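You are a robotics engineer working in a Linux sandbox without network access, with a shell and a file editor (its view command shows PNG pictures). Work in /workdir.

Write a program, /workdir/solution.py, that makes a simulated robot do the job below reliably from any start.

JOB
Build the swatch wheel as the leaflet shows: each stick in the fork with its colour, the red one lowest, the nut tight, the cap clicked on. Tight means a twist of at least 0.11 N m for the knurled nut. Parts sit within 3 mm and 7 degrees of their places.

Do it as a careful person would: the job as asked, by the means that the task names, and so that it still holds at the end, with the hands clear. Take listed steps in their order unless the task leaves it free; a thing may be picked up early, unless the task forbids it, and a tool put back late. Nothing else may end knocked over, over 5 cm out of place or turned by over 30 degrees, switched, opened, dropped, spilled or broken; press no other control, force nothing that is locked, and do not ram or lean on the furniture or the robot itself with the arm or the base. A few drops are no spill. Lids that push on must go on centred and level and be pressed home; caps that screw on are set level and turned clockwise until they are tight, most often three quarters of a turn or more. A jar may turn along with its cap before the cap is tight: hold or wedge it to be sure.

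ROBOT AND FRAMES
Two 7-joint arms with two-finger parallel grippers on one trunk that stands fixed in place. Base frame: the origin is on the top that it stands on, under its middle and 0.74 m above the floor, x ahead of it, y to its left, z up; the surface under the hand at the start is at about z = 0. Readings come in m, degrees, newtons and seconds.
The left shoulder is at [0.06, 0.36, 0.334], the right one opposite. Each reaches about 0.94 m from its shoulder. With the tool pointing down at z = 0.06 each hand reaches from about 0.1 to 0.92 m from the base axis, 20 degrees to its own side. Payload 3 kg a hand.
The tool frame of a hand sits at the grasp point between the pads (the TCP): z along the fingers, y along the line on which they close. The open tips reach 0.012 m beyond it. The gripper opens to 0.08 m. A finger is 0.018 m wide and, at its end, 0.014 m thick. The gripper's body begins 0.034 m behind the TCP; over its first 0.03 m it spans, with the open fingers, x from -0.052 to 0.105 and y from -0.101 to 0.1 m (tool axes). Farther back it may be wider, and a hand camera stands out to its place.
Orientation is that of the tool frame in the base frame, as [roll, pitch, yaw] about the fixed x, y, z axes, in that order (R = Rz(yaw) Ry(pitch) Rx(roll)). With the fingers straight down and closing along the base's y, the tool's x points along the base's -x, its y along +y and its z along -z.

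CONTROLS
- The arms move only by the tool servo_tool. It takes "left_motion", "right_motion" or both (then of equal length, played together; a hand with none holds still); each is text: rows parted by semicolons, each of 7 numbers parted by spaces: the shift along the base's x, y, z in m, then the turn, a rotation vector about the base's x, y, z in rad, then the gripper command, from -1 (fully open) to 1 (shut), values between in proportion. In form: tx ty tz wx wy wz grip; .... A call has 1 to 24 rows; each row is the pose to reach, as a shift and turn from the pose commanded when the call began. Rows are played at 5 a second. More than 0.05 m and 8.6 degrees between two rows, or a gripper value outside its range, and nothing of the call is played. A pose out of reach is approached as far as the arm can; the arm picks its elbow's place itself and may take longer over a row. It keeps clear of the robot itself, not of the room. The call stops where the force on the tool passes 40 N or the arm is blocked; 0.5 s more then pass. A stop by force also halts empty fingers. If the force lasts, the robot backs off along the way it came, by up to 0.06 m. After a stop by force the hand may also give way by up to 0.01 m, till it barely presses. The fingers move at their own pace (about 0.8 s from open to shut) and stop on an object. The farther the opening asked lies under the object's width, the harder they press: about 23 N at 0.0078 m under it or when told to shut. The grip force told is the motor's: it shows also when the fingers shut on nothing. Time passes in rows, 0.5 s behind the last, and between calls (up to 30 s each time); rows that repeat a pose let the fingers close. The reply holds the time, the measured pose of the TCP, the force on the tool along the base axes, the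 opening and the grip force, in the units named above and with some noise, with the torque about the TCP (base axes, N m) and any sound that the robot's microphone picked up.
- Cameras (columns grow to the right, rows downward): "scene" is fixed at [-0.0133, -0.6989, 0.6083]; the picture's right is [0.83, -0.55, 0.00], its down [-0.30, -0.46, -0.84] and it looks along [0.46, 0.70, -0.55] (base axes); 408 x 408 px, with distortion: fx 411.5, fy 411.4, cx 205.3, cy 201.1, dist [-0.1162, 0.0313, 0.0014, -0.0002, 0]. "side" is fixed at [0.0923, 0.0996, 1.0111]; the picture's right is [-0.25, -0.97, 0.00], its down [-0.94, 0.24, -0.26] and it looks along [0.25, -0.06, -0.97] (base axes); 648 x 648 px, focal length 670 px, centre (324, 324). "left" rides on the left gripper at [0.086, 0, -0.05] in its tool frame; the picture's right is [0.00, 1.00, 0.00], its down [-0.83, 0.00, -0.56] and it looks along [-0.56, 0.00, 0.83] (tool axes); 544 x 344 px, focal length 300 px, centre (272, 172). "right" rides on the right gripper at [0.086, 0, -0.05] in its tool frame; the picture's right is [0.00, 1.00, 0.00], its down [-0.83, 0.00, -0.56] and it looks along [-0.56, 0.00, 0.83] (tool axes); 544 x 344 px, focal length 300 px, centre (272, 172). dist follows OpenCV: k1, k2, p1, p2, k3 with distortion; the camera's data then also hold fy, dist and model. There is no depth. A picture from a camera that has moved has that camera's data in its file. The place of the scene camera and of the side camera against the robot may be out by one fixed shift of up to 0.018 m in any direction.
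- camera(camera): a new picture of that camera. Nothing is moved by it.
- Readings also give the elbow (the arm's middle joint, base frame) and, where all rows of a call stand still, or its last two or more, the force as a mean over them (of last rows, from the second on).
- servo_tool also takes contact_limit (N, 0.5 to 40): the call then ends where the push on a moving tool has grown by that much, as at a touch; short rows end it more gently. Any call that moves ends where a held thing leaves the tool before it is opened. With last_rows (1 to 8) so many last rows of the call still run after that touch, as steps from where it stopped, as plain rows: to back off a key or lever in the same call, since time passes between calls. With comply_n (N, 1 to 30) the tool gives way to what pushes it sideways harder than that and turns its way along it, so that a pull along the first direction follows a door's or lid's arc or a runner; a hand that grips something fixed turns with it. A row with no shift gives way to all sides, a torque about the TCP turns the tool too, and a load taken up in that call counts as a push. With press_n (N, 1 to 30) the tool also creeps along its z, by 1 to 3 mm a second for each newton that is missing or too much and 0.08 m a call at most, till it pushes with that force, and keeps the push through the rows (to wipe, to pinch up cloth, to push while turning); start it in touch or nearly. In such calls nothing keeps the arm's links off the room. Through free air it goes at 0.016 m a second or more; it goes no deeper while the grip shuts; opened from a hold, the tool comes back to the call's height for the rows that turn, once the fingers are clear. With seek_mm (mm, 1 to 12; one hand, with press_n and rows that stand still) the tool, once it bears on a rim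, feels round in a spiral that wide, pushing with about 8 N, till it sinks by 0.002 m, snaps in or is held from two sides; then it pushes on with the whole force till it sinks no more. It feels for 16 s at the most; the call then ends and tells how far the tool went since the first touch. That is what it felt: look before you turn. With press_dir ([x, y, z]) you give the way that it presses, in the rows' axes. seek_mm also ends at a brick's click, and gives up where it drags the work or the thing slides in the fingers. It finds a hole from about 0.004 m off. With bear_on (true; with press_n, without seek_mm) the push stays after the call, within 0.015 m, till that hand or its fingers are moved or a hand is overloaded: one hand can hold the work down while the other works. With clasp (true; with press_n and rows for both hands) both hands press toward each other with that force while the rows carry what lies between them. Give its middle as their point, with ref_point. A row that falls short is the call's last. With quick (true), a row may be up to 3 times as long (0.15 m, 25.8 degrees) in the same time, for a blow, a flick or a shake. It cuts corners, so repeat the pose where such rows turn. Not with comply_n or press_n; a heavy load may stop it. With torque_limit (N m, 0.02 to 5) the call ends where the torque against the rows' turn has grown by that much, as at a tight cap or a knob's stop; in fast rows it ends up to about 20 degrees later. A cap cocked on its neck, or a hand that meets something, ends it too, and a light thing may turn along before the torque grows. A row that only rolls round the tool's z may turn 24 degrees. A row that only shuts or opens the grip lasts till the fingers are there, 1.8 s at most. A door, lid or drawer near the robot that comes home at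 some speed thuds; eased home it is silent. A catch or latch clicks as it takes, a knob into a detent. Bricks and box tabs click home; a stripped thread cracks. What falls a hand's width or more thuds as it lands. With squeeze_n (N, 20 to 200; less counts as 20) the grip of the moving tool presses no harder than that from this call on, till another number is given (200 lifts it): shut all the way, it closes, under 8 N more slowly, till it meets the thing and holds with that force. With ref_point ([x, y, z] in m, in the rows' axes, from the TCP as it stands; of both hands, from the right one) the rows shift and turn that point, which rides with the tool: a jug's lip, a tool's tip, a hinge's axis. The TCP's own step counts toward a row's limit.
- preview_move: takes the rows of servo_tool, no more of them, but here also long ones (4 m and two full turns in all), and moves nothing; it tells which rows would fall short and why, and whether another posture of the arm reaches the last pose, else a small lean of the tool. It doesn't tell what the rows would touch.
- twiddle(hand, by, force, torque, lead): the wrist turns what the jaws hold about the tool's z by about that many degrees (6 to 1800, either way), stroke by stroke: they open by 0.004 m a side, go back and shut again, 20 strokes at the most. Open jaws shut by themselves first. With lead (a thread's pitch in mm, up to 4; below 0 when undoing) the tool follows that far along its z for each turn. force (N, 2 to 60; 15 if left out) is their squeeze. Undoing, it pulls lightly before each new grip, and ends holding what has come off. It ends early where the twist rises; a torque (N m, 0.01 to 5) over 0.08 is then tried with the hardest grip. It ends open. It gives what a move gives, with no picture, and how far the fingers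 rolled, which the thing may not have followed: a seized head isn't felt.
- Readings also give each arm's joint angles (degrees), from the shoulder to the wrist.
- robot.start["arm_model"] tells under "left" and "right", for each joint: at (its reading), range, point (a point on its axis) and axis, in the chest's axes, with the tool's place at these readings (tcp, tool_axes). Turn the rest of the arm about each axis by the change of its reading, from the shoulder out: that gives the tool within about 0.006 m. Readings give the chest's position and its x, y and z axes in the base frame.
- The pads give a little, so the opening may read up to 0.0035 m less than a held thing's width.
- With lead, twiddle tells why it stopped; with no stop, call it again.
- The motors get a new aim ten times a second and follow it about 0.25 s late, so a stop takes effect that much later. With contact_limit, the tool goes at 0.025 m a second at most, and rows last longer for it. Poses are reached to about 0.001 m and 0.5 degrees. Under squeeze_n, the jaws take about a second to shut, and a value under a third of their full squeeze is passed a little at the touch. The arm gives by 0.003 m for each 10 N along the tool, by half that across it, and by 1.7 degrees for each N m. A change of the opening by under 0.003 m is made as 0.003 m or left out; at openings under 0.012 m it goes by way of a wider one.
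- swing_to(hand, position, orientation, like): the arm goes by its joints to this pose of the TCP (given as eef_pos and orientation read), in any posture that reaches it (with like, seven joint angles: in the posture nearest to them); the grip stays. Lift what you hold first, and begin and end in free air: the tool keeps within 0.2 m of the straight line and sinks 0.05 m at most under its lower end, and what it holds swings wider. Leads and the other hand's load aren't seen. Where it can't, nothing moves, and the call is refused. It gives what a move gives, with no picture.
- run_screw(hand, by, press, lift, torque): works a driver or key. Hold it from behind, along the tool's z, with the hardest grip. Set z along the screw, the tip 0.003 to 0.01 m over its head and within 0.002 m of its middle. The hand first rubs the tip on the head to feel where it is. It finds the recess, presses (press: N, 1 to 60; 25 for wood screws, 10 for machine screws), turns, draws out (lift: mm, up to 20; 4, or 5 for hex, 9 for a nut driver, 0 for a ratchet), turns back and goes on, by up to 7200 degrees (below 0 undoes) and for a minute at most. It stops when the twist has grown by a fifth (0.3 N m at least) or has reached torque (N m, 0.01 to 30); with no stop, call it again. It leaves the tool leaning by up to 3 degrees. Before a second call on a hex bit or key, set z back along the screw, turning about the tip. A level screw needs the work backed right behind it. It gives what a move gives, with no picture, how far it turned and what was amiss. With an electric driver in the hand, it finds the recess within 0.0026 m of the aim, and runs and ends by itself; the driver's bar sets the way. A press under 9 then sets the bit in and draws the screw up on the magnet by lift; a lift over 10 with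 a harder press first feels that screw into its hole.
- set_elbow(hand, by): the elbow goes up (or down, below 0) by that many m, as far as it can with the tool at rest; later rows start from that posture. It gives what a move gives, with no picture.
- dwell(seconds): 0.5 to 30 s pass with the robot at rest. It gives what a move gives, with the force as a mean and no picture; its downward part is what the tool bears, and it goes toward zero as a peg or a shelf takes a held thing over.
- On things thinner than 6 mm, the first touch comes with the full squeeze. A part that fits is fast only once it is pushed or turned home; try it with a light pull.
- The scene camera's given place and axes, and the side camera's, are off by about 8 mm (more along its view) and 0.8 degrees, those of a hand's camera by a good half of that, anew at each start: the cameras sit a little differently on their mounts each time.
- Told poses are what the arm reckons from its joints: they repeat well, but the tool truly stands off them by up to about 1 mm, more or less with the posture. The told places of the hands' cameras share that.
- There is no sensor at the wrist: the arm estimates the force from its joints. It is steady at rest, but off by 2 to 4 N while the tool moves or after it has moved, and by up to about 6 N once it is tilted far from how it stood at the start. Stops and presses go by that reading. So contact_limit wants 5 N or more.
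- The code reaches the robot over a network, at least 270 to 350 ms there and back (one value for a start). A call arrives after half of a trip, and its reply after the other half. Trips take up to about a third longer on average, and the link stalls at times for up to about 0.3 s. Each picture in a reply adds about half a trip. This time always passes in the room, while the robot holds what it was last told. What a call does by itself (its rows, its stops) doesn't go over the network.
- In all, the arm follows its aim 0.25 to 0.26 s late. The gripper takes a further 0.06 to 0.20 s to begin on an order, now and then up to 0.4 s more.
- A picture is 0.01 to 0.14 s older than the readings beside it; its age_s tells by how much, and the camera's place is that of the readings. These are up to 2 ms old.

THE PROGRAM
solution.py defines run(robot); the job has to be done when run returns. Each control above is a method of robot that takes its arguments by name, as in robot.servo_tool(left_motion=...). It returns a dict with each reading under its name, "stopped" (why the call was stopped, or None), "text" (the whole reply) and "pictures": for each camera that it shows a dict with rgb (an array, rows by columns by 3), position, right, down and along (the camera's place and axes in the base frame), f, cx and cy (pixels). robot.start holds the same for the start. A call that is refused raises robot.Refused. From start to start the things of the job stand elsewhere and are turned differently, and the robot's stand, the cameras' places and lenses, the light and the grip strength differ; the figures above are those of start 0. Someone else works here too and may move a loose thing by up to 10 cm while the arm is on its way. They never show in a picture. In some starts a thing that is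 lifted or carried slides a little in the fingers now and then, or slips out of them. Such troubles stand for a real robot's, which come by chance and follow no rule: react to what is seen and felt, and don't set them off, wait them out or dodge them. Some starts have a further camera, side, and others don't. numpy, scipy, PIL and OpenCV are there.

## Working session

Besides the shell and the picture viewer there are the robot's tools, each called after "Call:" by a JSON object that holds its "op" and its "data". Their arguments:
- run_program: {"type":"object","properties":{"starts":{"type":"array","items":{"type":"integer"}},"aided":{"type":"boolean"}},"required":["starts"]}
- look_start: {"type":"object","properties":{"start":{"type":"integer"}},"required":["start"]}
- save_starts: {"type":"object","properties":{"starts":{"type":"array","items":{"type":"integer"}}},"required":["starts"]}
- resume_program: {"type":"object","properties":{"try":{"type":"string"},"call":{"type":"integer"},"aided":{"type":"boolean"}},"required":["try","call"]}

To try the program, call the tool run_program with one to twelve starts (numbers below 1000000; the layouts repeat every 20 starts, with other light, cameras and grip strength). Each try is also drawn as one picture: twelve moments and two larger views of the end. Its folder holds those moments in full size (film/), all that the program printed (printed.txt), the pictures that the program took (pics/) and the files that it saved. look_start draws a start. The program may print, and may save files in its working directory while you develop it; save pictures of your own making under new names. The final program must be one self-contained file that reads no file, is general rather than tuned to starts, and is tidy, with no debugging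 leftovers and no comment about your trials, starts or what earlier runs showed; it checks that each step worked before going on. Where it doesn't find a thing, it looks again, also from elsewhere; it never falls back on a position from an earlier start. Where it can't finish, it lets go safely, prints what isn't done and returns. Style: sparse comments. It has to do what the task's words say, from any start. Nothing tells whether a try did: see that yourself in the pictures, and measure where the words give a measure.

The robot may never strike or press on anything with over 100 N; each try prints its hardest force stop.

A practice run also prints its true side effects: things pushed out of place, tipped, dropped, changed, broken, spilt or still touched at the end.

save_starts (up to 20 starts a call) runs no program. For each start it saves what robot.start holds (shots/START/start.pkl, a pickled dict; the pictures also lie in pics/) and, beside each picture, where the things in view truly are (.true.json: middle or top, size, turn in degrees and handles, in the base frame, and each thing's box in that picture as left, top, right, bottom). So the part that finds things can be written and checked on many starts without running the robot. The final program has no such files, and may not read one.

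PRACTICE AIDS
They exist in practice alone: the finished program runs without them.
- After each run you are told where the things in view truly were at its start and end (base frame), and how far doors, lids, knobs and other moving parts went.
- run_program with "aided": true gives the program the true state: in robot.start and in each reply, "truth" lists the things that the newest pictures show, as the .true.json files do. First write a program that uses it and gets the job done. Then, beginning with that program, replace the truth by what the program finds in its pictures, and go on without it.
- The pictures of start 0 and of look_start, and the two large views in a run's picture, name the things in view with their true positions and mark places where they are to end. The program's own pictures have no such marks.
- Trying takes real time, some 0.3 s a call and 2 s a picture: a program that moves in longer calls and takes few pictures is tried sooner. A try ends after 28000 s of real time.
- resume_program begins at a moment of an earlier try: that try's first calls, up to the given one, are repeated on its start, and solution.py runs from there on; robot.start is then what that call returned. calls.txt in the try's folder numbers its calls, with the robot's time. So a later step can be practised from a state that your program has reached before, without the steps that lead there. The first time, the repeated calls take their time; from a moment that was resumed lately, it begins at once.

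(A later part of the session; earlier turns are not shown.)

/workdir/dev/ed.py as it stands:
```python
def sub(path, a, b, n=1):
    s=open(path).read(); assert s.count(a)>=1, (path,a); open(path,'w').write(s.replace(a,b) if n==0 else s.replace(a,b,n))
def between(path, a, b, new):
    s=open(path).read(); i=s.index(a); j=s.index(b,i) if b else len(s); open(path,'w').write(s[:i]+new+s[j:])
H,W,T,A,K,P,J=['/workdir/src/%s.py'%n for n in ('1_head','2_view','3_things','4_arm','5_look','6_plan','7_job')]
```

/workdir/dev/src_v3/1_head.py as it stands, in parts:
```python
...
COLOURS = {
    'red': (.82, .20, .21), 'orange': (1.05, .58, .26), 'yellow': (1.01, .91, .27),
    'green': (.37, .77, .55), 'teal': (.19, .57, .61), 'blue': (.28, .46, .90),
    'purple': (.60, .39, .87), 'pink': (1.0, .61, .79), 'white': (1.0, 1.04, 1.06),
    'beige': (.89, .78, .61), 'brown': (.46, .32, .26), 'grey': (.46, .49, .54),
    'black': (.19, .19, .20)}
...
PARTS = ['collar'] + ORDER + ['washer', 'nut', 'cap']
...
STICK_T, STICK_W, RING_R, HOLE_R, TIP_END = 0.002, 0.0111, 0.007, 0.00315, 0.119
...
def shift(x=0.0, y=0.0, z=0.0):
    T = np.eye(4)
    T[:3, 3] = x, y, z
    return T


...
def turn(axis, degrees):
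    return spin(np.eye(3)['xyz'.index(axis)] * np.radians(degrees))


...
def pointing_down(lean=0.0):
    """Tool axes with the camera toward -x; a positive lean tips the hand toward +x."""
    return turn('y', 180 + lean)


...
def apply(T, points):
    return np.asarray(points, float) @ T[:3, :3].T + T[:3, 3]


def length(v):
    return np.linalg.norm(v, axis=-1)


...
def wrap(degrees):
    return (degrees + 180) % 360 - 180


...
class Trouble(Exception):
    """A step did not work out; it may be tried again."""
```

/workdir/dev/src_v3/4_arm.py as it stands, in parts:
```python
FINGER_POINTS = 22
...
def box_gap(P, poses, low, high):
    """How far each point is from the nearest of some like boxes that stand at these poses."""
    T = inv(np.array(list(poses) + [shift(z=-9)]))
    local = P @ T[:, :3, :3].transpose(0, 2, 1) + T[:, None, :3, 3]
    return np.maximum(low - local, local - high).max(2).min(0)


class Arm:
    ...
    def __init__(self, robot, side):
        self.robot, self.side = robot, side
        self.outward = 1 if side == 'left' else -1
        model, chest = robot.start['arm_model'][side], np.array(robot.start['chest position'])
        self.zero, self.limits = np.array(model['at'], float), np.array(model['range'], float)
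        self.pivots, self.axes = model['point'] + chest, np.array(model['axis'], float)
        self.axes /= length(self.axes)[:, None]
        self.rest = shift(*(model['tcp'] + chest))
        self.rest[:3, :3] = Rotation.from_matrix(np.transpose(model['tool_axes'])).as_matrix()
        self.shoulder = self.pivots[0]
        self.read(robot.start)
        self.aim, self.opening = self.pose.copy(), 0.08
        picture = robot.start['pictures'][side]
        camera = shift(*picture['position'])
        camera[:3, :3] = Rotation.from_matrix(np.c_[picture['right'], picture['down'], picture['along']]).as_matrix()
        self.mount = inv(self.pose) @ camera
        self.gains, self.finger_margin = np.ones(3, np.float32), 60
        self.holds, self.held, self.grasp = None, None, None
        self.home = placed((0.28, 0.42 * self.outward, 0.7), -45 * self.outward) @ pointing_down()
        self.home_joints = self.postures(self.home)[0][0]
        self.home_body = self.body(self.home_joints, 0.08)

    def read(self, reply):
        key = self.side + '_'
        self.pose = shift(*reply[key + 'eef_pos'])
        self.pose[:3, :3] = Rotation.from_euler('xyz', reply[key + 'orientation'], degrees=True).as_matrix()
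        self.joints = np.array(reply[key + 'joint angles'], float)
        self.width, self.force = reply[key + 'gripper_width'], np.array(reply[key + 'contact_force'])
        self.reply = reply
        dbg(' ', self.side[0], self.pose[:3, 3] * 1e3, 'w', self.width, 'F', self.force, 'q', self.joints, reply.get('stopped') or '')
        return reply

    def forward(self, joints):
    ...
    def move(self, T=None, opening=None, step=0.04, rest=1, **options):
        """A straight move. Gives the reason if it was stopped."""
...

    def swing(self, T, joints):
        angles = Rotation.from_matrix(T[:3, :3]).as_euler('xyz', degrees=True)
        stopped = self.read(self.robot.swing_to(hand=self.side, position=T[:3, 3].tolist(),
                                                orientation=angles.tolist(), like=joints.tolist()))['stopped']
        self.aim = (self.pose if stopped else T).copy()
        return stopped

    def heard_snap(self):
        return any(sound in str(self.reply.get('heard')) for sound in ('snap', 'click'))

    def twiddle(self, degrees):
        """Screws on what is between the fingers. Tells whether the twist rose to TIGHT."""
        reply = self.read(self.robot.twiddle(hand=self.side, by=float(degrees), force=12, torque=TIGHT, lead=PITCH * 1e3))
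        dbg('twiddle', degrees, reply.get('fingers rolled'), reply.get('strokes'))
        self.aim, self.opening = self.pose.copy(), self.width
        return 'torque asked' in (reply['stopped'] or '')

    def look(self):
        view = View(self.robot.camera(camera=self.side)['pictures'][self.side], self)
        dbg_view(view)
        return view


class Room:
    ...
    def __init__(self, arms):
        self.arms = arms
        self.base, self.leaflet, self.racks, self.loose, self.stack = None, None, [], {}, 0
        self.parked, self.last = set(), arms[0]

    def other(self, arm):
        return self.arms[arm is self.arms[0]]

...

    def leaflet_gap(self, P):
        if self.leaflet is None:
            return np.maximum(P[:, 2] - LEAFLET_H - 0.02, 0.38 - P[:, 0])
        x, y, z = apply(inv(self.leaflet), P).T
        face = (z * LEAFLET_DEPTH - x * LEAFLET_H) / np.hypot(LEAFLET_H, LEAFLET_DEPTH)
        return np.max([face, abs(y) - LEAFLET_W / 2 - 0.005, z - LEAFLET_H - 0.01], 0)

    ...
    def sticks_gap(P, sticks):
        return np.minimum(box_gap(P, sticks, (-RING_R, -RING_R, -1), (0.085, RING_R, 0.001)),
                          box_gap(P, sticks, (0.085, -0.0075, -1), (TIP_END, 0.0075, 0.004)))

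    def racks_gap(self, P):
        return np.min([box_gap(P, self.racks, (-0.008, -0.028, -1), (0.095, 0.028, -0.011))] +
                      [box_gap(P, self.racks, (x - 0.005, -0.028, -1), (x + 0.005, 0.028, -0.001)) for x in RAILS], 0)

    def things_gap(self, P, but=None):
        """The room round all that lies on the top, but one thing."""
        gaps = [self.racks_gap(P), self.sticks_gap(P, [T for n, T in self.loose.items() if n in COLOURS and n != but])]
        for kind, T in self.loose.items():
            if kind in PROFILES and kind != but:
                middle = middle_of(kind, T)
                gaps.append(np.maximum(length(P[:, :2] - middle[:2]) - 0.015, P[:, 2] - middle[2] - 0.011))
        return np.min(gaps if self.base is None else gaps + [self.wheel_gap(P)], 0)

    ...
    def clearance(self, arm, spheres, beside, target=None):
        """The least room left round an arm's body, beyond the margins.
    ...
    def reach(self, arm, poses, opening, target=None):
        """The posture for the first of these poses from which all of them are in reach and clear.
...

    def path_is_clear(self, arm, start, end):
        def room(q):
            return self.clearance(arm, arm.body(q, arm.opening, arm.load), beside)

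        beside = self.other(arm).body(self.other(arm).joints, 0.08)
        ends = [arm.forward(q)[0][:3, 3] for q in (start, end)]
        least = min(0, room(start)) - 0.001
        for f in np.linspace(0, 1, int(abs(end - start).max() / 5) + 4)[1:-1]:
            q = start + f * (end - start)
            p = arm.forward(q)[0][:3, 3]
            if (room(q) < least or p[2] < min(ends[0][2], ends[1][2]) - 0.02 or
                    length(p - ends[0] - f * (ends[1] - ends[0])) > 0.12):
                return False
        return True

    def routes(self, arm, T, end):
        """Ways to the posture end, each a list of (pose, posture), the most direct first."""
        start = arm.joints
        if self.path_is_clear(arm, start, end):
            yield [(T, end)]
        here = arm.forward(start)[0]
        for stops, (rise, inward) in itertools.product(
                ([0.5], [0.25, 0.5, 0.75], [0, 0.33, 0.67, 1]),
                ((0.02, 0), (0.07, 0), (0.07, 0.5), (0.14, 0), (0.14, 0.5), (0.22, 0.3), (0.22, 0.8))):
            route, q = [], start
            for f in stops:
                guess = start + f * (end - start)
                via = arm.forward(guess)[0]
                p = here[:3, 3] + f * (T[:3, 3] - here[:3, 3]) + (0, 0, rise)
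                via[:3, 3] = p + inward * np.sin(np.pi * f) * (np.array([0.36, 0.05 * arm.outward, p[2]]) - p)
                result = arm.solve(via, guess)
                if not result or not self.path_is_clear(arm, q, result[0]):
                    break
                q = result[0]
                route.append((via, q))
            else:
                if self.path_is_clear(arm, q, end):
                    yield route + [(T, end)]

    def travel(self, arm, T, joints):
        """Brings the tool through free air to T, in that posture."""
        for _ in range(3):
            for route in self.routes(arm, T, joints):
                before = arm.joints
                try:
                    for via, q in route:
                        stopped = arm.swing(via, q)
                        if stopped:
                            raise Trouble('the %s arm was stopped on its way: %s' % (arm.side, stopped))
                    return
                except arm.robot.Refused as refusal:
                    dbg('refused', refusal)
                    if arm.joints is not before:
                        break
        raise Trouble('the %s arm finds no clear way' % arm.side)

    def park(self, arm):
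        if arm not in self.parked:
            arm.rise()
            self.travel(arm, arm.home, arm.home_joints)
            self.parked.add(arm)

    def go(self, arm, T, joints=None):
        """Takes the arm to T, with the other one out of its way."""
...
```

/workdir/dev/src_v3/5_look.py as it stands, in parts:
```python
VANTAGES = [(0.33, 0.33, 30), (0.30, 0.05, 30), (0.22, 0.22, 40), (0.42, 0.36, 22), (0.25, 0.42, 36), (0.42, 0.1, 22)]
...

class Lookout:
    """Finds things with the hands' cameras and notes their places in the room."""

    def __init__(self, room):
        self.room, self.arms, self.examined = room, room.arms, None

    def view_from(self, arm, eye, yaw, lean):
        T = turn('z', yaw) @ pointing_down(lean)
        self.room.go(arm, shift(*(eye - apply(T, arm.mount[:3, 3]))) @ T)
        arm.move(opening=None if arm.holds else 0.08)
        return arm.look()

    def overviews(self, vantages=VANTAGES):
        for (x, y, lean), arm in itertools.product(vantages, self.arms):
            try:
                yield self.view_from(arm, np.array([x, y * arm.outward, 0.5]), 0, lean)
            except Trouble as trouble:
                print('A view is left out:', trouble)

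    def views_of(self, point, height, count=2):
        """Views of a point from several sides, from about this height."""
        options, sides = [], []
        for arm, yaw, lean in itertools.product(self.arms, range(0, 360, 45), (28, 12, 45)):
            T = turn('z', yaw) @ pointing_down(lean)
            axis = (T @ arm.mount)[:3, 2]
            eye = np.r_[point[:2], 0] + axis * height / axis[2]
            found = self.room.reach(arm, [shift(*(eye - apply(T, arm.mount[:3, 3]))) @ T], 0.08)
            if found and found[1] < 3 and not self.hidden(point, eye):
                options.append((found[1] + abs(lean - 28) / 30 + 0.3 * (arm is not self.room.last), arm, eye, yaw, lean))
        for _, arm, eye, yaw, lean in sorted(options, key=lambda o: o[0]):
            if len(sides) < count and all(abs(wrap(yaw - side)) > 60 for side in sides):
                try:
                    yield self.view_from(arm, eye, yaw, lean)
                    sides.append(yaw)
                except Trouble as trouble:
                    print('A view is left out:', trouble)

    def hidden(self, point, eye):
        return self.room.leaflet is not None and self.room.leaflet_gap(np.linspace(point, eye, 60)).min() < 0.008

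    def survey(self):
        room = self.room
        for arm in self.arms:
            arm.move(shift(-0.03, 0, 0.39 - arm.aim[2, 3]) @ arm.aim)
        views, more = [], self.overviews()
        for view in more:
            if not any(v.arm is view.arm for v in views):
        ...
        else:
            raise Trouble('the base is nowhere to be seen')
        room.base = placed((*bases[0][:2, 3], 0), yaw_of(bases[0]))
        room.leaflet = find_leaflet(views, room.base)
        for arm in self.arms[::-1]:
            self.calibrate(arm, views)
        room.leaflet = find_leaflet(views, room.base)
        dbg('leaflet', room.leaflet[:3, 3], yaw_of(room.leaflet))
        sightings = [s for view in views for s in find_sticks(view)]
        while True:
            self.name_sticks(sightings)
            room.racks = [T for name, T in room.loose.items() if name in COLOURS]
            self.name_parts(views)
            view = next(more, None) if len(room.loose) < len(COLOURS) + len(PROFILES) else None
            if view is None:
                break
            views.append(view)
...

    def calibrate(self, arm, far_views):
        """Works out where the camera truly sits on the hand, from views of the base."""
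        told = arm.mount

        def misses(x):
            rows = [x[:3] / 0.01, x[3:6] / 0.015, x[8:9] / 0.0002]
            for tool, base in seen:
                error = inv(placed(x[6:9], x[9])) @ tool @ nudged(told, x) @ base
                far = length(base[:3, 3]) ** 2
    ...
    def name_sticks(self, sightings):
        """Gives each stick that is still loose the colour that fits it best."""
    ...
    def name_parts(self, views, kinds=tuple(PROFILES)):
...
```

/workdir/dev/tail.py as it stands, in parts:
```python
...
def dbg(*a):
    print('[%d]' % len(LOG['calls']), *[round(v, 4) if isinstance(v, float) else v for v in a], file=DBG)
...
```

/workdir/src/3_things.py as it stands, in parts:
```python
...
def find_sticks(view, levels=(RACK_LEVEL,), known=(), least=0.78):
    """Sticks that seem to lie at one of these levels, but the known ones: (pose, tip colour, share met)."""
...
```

```bash
cd /workdir/dev; python3 - <<'E'
from ed import *
# ---- arm / room
sub(A,'''        self.reply = reply
''','''        self.snaps += any(sound in str(reply.get('heard')) for sound in ('snap', 'click'))
''')
sub(A,'''        self.shoulder = self.pivots[0]
''','''        self.shoulder, self.snaps = self.pivots[0], 0
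''')
sub(A,'''    def heard_snap(self):
        return any(sound in str(self.reply.get('heard')) for sound in ('snap', 'click'))

''','')
sub(A,'''        self.width, self.force = reply[key + 'gripper_width'], np.array(reply[key + 'contact_force'])
''','''        self.width, self.twist = reply[key + 'gripper_width'], reply[key + 'ft_torque'][2]
''')
sub(A,"'F', self.force,","'F', np.array(reply[key + 'contact_force']),")
sub(A,'''        self.parked, self.last = set(), arms[0]
''','''        self.parked, self.last, self.random = set(), arms[0], np.random.default_rng(0)
''')
sub(A,'''    def leaflet_gap(self, P):''','''    def loose_sticks(self, but=None):
        return [T for name, T in self.loose.items() if name in COLOURS and name != but]

    def leaflet_gap(self, P):''')
between(A,'''        return np.minimum(box_gap(P, sticks, (-RING_R''','''    def racks_gap''','''        return np.min([box_gap(P, sticks, (start, -side, -1), (end, side, top)) for start, end, side, top in (
            (-RING_R, RING_R, RING_R, 0.001), (0, 0.085, STICK_W / 2, 0.001), (0.085, TIP_END, 0.0075, 0.004))], 0)

''')
sub(A,"self.sticks_gap(P, [T for n, T in self.loose.items() if n in COLOURS and n != but])]","self.sticks_gap(P, self.loose_sticks(but))]")
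between(A,'    def path_is_clear(','    def park(','''    def routes(self, arm, end):
        """Clear ways to a posture, each a list of postures. The later ones stray farther."""
        def room(q):
            body = arm.body(q, arm.opening, load)
            return min(self.clearance(arm, body, beside), body[:FINGER_POINTS, 2].min() - floor)

        def is_clear(a, b):
            count = int(abs(b - a).max() / 5) + 4
            least = np.linspace(min(0, room(a)), min(0, room(b)), count) - 0.002
            postures = np.linspace(a, b, count)
            return all(room(postures[i]) > least[i] for i in self.random.permutation(count))

        start, load, beside = arm.joints, arm.load, self.other(arm).body(self.other(arm).joints, 0.08)
        floor = min(0.09, *(arm.forward(q)[0][2, 3] - 0.03 for q in (start, end)))
        if is_clear(start, end):
            yield [end]
        heads, tails = [], []
        for stray in np.linspace(0.1, 1.2, 400):
            via = start + self.random.random() * (end - start)
            via = via + stray * (self.random.random() * (arm.home_joints - via) + self.random.normal(0, 15, 7))
            if (via - arm.limits[:, 0]).min() > 10 < (arm.limits[:, 1] - via).min() and room(via) > 0.005:
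                head, tail = is_clear(start, via), is_clear(via, end)
                if head and tail:
                    yield [via, end]
                elif head:
                    heads.append(via)
                    yield from ([via, q, end] for q in tails[-10:] if is_clear(via, q))
                elif tail:
                    tails.append(via)
                    yield from ([q, via, end] for q in heads[-10:] if is_clear(q, via))

    def travel(self, arm, T, joints):
        """Brings the tool through free air to T, in that posture."""
        for _ in range(8):
            route = next(itertools.islice(self.routes(arm, joints), int(_ > 0), None), None)
            if route is None:
                break
            try:
                for q in [q for leg in zip([arm.joints] + route, route) for q in arm.swings(*leg)]:
                    arm.swing(T if q is joints else arm.forward(q)[0], q)
                return
            except arm.robot.Refused as refusal:
                dbg('refused', refusal)
                continue
        raise Trouble('the %s arm finds no clear way' % arm.side)

''')
sub(A,'''        for _ in range(8):
            route = next(itertools.islice(self.routes(arm, joints), int(_ > 0), None), None)''','''        for attempt in range(8):
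            route = next(self.routes(arm, joints, direct=not attempt), None)''')
sub(A,"def routes(self, arm, end):","def routes(self, arm, end, direct):")
sub(A,'''        if is_clear(start, end):
            yield''','''        if direct and is_clear(start, end):
            yield''')
between(A,'    def swing(self','    def twiddle(','''    def swings(self, start, end):
        """Cuts a way by the joints into swings in which the tool keeps near a straight line."""
        path = np.array([self.forward(q)[0][:3, 3] for q in np.linspace(start, end, 9)])
        if length(path - np.linspace(path[0], path[-1], 9)).max() < 0.12 and path[:, 2].min() > path[::8, 2].min() - 0.02:
            return [end]
        return self.swings(start, (start + end) / 2) + self.swings((start + end) / 2, end)

    def swing(self, T, joints):
        angles = Rotation.from_matrix(T[:3, :3]).as_euler('xyz', degrees=True)
        stopped = self.read(self.robot.swing_to(hand=self.side, position=T[:3, 3].tolist(),
                                                orientation=angles.tolist(), like=joints.tolist()))['stopped']
        self.aim = (self.pose if stopped else T).copy()
        if stopped:
            raise Trouble('the %s arm was stopped on its way: %s' % (self.side, stopped))

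''')
# simpler: one route per call
between(A,'    def routes(self','    def travel(','''    def route(self, arm, end, direct):
        """A clear way to a posture, as a list of postures; failing the direct one, by random ones between."""
        def room(q):
            body = arm.body(q, arm.opening, load)
            return min(self.clearance(arm, body, beside), body[:FINGER_POINTS, 2].min() - floor)

        def is_clear(a, b):
            count = int(abs(b - a).max() / 5) + 4
            postures, least = np.linspace(a, b, count), np.linspace(min(0, room(a)), min(0, room(b)), count) - 0.002
            return all(room(postures[i]) > least[i] for i in self.random.permutation(count))

        start, load, beside = arm.joints, arm.load, self.other(arm).body(self.other(arm).joints, 0.08)
        floor = min(0.085, *(arm.forward(q)[0][2, 3] - 0.035 for q in (start, end)))
        if direct and is_clear(start, end):
            return [end]
        heads, tails = [], []
        for stray in np.linspace(0.2, 1.2, 500):
            via = start + self.random.random() * (end - start)
            via = via + stray * (self.random.random() * (arm.home_joints - via) + self.random.normal(0, 15, 7))
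            if np.min([via - arm.limits[:, 0], arm.limits[:, 1] - via]) > 10 and room(via) > 0.005:
                head, tail = is_clear(start, via), is_clear(via, end)
                if head and tail:
                    return [via, end]
                for a, b in [(via, q) for q in tails[-8:] if head] + [(q, via) for q in heads[-8:] if tail]:
                    if is_clear(a, b):
                        return [a, b, end]
                heads, tails = heads + [via] * head, tails + [via] * tail
        raise Trouble('the %s arm finds no clear way' % arm.side)

''')
between(A,'    def travel(','    def park(','''    def travel(self, arm, T, joints):
        """Brings the tool through free air to T, in that posture."""
        for attempt in range(8):
            route = self.route(arm, joints, direct=not attempt)
            dbg('route', len(route)) if len(route) > 1 else 0
            try:
                for q in [q for leg in zip([arm.joints] + route, route) for q in arm.swings(*leg)]:
                    arm.swing(T if q is joints else arm.forward(q)[0], q)
                return
            except arm.robot.Refused as refusal:
                dbg('refused', refusal)
                reason = refusal
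        raise Trouble('the %s arm cannot swing there: %s' % (arm.side, reason))

''')
# ---- lookout
between(K,'class Lookout:','    def hidden(','''class Lookout:
    """Finds things with the hands' cameras and notes their places in the room."""

    def __init__(self, room):
        self.room, self.arms = room, room.arms
        self.doubted = set()  # what has to be looked at again before its pose is used

    def view_from(self, arm, eye, yaw, lean):
        """A list with the view from there, or an empty one if the arm cannot get there."""
        T = turn('z', yaw) @ pointing_down(lean)
        try:
            self.room.go(arm, shift(*(eye - apply(T, arm.mount[:3, 3]))) @ T)
        except Trouble:
            dbg('view left out')
            return []
        arm.move(opening=None if arm.holds else 0.08)
        return [arm.look()]

    def overviews(self, vantages=VANTAGES):
        for (x, y, lean), arm in itertools.product(vantages, self.arms):
            yield from self.view_from(arm, np.array([x, y * arm.outward, 0.5]), 0, lean)

    def views_of(self, point, height, count, best_lean=28):
        """Views of a point from several sides, from about this height."""
        options, sides = [], []
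        for arm, yaw, lean in itertools.product(self.arms, range(0, 360, 45), (28, 10, 45)):
            T = turn('z', yaw) @ pointing_down(lean)
            axis = (T @ arm.mount)[:3, 2]
            eye = point + axis * (height - point[2]) / axis[2]
            found = self.room.reach(arm, [shift(*(eye - apply(T, arm.mount[:3, 3]))) @ T], 0.08)
            if found and found[1] < 3 and not self.hidden(point, eye):
                options.append((found[1] + abs(lean - best_lean) / 30 + 0.3 * (arm is not self.room.last), arm, eye, yaw, lean))
        for cost, arm, eye, yaw, lean in sorted(options, key=lambda o: o[0]):
            if len(sides) < count and (cost < 2 or not sides) and all(abs(wrap(yaw - side)) > 60 for side in sides):
                for view in self.view_from(arm, eye, yaw, lean):
                    sides.append(yaw)
                    yield view

''')
between(K,"        sightings = [s for view in views for s in find_sticks(view)]","    def calibrate(",'''        self.take_stock(views, more)

    def take_stock(self, views, more):
        """Finds the sticks and the parts in these views, with more of them while any is missing."""
        def add(view):
            sightings.extend((T, colour, length(view.eye - T[:3, 3])) for T, colour, _ in find_sticks(view))
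            self.name_sticks(sightings)

        def far_sticks():
            return np.array([apply(T, (0.055, 0, 0)) for T in room.loose_sticks()
                             if not any(T is s[0] and s[2] < 0.36 for s in sightings)])

        room, sightings = self.room, []
        for view in views:
            add(view)
        self.name_parts(views)
        for view in itertools.takewhile(lambda _: len(room.loose) < len(PARTS), more) if len(room.loose) < len(PARTS) else []:
            views.append(view)
            add(view)
            self.name_parts(views)
        for _ in range(3):
            far = far_sticks()
            for view in self.views_of(far[length(far - far[0]) < 0.21].mean(0), 0.28, 1) if len(far) else []:
                add(view)
        dbg('found', *['%s %s' % (c, (T[:3, 3] * 1e3).round()) for c, T in room.loose.items()])

''')
E
grep -n "def calibrate" ../src/5_look.py
```

```text
94:    def calibrate(self, arm, far_views):
```

```bash
cd /workdir; wc -l src/*; cat src/1_head.py src/2_view.py
```

```text
  105 src/1_head.py
  177 src/2_view.py
  334 src/3_things.py
  352 src/4_arm.py
  269 src/5_look.py
  165 src/6_plan.py
  277 src/7_job.py
 1679 total
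"""Builds the swatch wheel: collar, thirteen sticks, washer, nut and cap."""
import itertools
from collections import Counter, namedtuple
from functools import partial

import cv2
import numpy as np
from scipy.optimize import least_squares, linear_sum_assignment
from scipy.spatial.transform import Rotation

# Lengths are in m and angles in degrees. Poses are 4 x 4 matrices in the robot's base frame.
COLOURS = {
    'red': (.82, .20, .21), 'orange': (1.05, .58, .26), 'yellow': (1.01, .91, .27),
    'green': (.37, .77, .55), 'teal': (.19, .57, .61), 'blue': (.28, .46, .90),
    'purple': (.60, .39, .87), 'pink': (1.0, .61, .79), 'white': (1.0, 1.04, 1.06),
    'beige': (.89, .78, .61), 'brown': (.46, .32, .26), 'grey': (.46, .49, .54),
    'black': (.19, .19, .20)}
ORDER = list(COLOURS)
PARTS = ['collar'] + ORDER + ['washer', 'nut', 'cap']
TABLE_TINT = np.array([0.84, 1.02, 1.17])

PLATE_TOP, PLATE_R, DOT_CIRCLE, DOT_R = 0.0122, 0.0901, 0.078, 0.0088
PIN_TOP, FORK_R, FORK_STEP = 0.0793, 0.065, 360 / 13
STICK_T, STICK_W, RING_R, HOLE_R, TIP_END = 0.002, 0.0111, 0.007, 0.00315, 0.119
TABLE_LEVEL, RACK_LEVEL, FIRST_LEVEL, RAILS = 0.001, 0.017, 0.025, (0.014, 0.075)
PROFILES = {  # (radius, z) from the bottom up
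    'collar': [(0.009, 0.0005), (0.009, 0.012)], 'washer': [(0.013, 0.0004), (0.013, 0.008)],
    'nut': [(0.0125, 0.0038), (0.0125, 0.012)], 'cap': [(0.0077, 0.0002), (0.0077, 0.0147), (0.004, 0.02)]}
RADIUS = {kind: profile[0][0] for kind, profile in PROFILES.items()}
HEIGHT = {kind: profile[-1][1] for kind, profile in PROFILES.items()}
HOME_LEVEL = {'collar': 0.012, 'washer': 0.0495, 'nut': 0.059, 'cap': 0.0723}
THREAD_START, PITCH, STROKE = 0.0639, 0.0008, 140
TIGHT = 0.17  # N m: what the job asks, and a margin for the arm's own error
LEAFLET_W, LEAFLET_DEPTH, LEAFLET_H = 0.43, 0.14, 0.28
FINGER_TIP = 0.012


def shift(x=0.0, y=0.0, z=0.0):
    T = np.eye(4)
    T[:3, 3] = x, y, z
    return T


def spin(vector):
    T = np.eye(4)
    T[:3, :3] = cv2.Rodrigues(np.asarray(vector, float))[0]
    return T


def turn(axis, degrees):
    return spin(np.eye(3)['xyz'.index(axis)] * np.radians(degrees))


def placed(point, yaw=0.0):
    return shift(*point) @ turn('z', yaw)


def pointing_down(lean=0.0):
    """Tool axes with the camera toward -x; a positive lean tips the hand toward +x."""
    return turn('y', 180 + lean)


def nudged(T, step):
    return T @ shift(*step[:3]) @ spin(step[3:6])


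def rotvec(T):
    return Rotation.from_matrix(T[:3, :3]).as_rotvec()


def yaw_of(T):
    return np.degrees(np.arctan2(T[1, 0], T[0, 0]))


def apply(T, points):
    return np.asarray(points, float) @ T[:3, :3].T + T[:3, 3]


def length(v):
    return np.linalg.norm(v, axis=-1)


def apart(A, B):
    return float(length(A[:2, 3] - B[:2, 3]))


def wrap(degrees):
    return (degrees + 180) % 360 - 180


def grid(*axes):
    return np.array(list(itertools.product(*axes)), float)


def title(name):
    return name + ' stick' if name in COLOURS else name


inv = np.linalg.inv


class Trouble(Exception):
    """A step did not work out; it may be tried again."""


class View:
    """A picture of a hand camera, with the tool's pose at that moment."""

    def __init__(self, picture, arm):
        self.arm, self.tool, self.width = arm, arm.pose.copy(), arm.width
        self.rgb = np.asarray(picture['rgb'], np.float32)
        self.focal = np.array([picture['f'], picture.get('fy') or picture['f']], float)
        self.centre = np.array([picture['cx'], picture['cy']], float) - 0.5
        self.dist = np.array(picture['dist'] if picture.get('dist') is not None else np.zeros(5), float)
        self.size = np.array(self.rgb.shape[1::-1])

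    @property
    def camera(self):
        return self.tool @ self.arm.mount

    @property
    def eye(self):
        return self.camera[:3, 3]

    def eye_in(self, T):
        return apply(inv(T), self.eye)

    def at_level(self, point, z):
        """The point of that level which shows in the same pixel."""
        return self.eye + (point - self.eye) * (self.eye[2] - z) / (self.eye[2] - point[2])

    def project(self, points):
        P = apply(inv(self.camera), points)
        xy = np.clip(P[..., :2] / np.maximum(P[..., 2:], 1e-3), -20, 20)
        if self.dist.any():
            k1, k2, p1, p2, k3 = self.dist
            r2 = np.minimum((xy ** 2).sum(-1, keepdims=True), 1.5)
            xy = xy * (1 + r2 * (k1 + r2 * (k2 + r2 * k3)) + 2 * (xy @ [[p2], [p1]])) + r2 * [p2, p1]
        return xy * self.focal + self.centre

    def image(self, blur=0.0):
        """The picture with the camera's colour cast taken out."""
        rgb = self.rgb * self.arm.gains
        return cv2.GaussianBlur(rgb, (0, 0), blur) if blur > 0.3 else rgb

    def open_area(self):
        """1 where the fingers are not in the way."""
        mask = np.ones(self.rgb.shape[:2], np.float32)
        w = self.width / 2
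        for side in (-1, 1):
            corners = np.vstack([grid((-0.0105, 0.0105), (w - 0.0005, w + 0.016), [0.013]),
                                 grid((-0.012, 0.012), (w - 0.0005, w + 0.034), [-0.035])])
            uv = self.project(apply(self.tool, corners * [1, side, 1]))
            hull = cv2.convexHull(uv.round().astype(np.int32))
            cv2.fillConvexPoly(mask, hull, 0)
            cv2.polylines(mask, [hull], True, 0, self.arm.finger_margin)
        mask[:3] = mask[-3:] = mask[:, :3] = mask[:, -3:] = 0
        return mask

    def colours(self, points, blur=0.0):
        """The colours at these points, and whether they are in sight."""
        uv = self.project(points)
        return sample(self.image(blur), uv), sample(self.open_area(), uv) > 0.5

    def plan(self, z, cell):
        """The picture laid out on the level z: its points, their colours and which are in sight."""
        axis = self.camera[:3, 2]
        height = self.eye[2] - z
        middle = self.eye[:2] + axis[:2] * height / max(-axis[2], 0.5)
        low = np.maximum(middle - 1.4 * height, (-0.15, -0.72))
        high = np.minimum(middle + 1.4 * height, (0.85, 0.82))
        x, y = np.meshgrid(np.arange(low[0], high[0], cell), np.arange(low[1], high[1], cell), indexing='ij')
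        points = np.stack([x, y, np.full_like(x, z)], -1)
        return (points,) + self.colours(points, 0.4 * cell * self.focal[0] / height)


def sample(image, uv):
    flat = uv.reshape(-1, 2).astype(np.float32)
    rows = np.zeros((len(flat) // 1024 + 1, 1024, 2), np.float32)
    rows.reshape(-1, 2)[:len(flat)] = flat
    values = cv2.remap(image, rows, None, cv2.INTER_LINEAR).reshape(-1, *image.shape[2:])
    return values[:len(flat)].reshape(uv.shape[:-1] + image.shape[2:])


# An outline is an array of rows: a point, the edge's direction (anticlockwise as seen), and a
# sign that is 1 where the inside is lighter, -1 where it is darker and 0 where either may be.
def circle(radius, z, sign=0, count=40, centre=(0, 0)):
    a = (np.arange(count) + 0.5) * 2 * np.pi / count
    c, s, zero = np.cos(a), np.sin(a), np.zeros(count)
    return np.c_[centre[0] + radius * c, centre[1] + radius * s, zero + z, -s, c, zero, zero + sign]


def rim(radius, low, high, eye, sign=0, count=40, bore=False):
    """The edge of a flat disc, or of a bore in it, as it shows against what lies behind."""
    rows = circle(radius, high, sign, count)
    facing = ((eye - rows[:, :3])[:, :2] * rows[:, :2]).sum(1) > 0
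    rows[facing != bore, 2] = low
    return rows


def silhouette(profile, eye, count=80):
    """The outline of a convex turned body, given by (radius, z) pairs."""
    P = np.vstack([circle(r, z, count=48)[:, :3] for r, z in profile])
    back = eye / length(eye)
    u = np.cross((0.3, 0.5, 0.01), back)
    flat = (P - eye) @ np.c_[u, np.cross(back, u)] / ((eye - P) @ back)[:, None]
    hull = cv2.convexHull((flat * 1e3).astype(np.float32), returnPoints=False)[:, 0]
    steps, spans = (np.roll(a[hull], -1, 0) - a[hull] for a in (P, flat))
    run = np.r_[0, np.cumsum(length(spans))]
    at = (np.arange(count) + 0.5) * run[-1] / count
    i = np.searchsorted(run, at) - 1
    part = ((at - run[i]) / (run[i + 1] - run[i]))[:, None]
    return np.c_[P[hull][i] + part * steps[i], steps[i] / length(steps[i])[:, None], np.zeros(count)]


def image_edges(view, T, outline):
    """Pixels and outward unit normals of an outline in the picture."""
    uv = view.project(apply(T, outline[:, :3]))
    along = view.project(apply(T, outline[:, :3] + 1e-4 * outline[:, 3:6])) - uv
    return uv, along[:, ::-1] * [-1, 1] / np.maximum(length(along), 1e-9)[:, None]


def contrast(step, sign):
    """A step of colour as one number. Without a sign, hue counts for more than shade."""
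    light = step.mean(-1)
    return np.where(sign == 0, np.hypot(0.6 * light, 1.4 * length(step - light[..., None])), sign * light)


def outline_scores(view, outline, poses, blur=0.8):
    """How well the picture shows the outline at each of these poses, from 0 to 1."""
    image, clear = view.image(blur), view.open_area()
    normal = image_edges(view, poses[len(poses) // 2], outline)[1] * (0.6 + blur)
    poses = np.asarray(poses)
    uv = view.project(np.einsum('nij,mj->nmi', poses[:, :3, :3], outline[:, :3]) + poses[:, None, :3, 3])
    step = np.log((sample(image, uv - normal) + 25) / (sample(image, uv + normal) + 25))
    return (np.tanh(contrast(step, outline[:, 6]) / 0.2) * sample(clear, uv)).mean(1)


def find_edges(view, T, outline, reach):
    """The rows of an outline that are in sight, their normals, the edge's place along these, and how clear it is."""
    uv, normal = image_edges(view, T, outline)
    seen = sample(view.open_area(), uv) > 0.5
    outline, uv, normal, image = outline[seen], uv[seen], normal[seen], view.image(0.6)
    steps = np.arange(-reach - 1, reach + 1.1, 0.5)
    spots = uv[:, None] + steps[:, None] * normal[:, None]
    beside = normal[:, None, ::-1] * [0.8, -0.8]
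    profile = sum(sample(image, spots + k * beside) for k in (-1, 0, 1)) / 3
    slope = contrast(profile[:, :-2] - profile[:, 2:], outline[:, 6:])
    left, mid, right = slope[:, :-2], slope[:, 1:-1], slope[:, 2:]
    peaks = np.where((mid >= left) & (mid > right), mid, 0)
    best = (peaks * np.exp(-(steps[2:-2] / reach) ** 2)).argmax(1)
    left, mid, right, peak = (a[np.arange(len(best)), best] for a in (left, mid, right, peaks))
    offset = steps[2:-2][best] + 0.25 * np.clip((right - left) / np.maximum(2 * mid - left - right, 1e-6), -1, 1)
    dimness = np.clip(120 / (profile.mean((1, 2)) + 20), 1, 1.6)
    return outline, normal, (uv * normal).sum(1) + offset, np.clip((peak * dimness - 1.5) / 6, 0, 1)


def fit_outline(views, outline_from, start, spread, reaches=(4, 3, 2, 1.5)):
    """Fits a pose to the pictures' edges, in ever narrower searches (pixels).

    outline_from takes the eye in the thing's frame. Gives the pose and the share of the outline in sight that was met.
    """
    def misses(x):
        T, glow = nudged(start, x * scale), x[6] * scale[6]
        return np.concatenate([(view.project(apply(T, outline[:, :3])) * normal).sum(1) + outline[:, 6] * glow - target
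                               for view, (outline, normal, target, _) in zip(views, edges)])

    scale, x = np.r_[spread[:3], np.radians(spread[3:]), 0.3], np.zeros(7)
    for reach in reaches:
        pose = nudged(start, x * scale)
        edges = [find_edges(view, pose, outline_from(view.eye_in(pose)), reach) for view in views]
        trust, tolerance = np.concatenate([e[3] for e in edges]), max(0.35, 0.2 * reach)
        if len(trust) < 8:
            return pose, 0.0
        for _ in range(4):
            miss = misses(x)
            J = np.array([misses(x + 1e-3 * e) - miss for e in np.eye(7)]).T / 1e-3
            weight = trust / (1 + (miss / tolerance) ** 2) / (2 * tolerance) ** 2
            x = x - np.linalg.solve(J.T @ (J * weight[:, None]) + np.eye(7), J.T @ (weight * miss) + x)
    return nudged(start, x * scale), float((trust * (abs(misses(x)) < 0.9)).mean())
```

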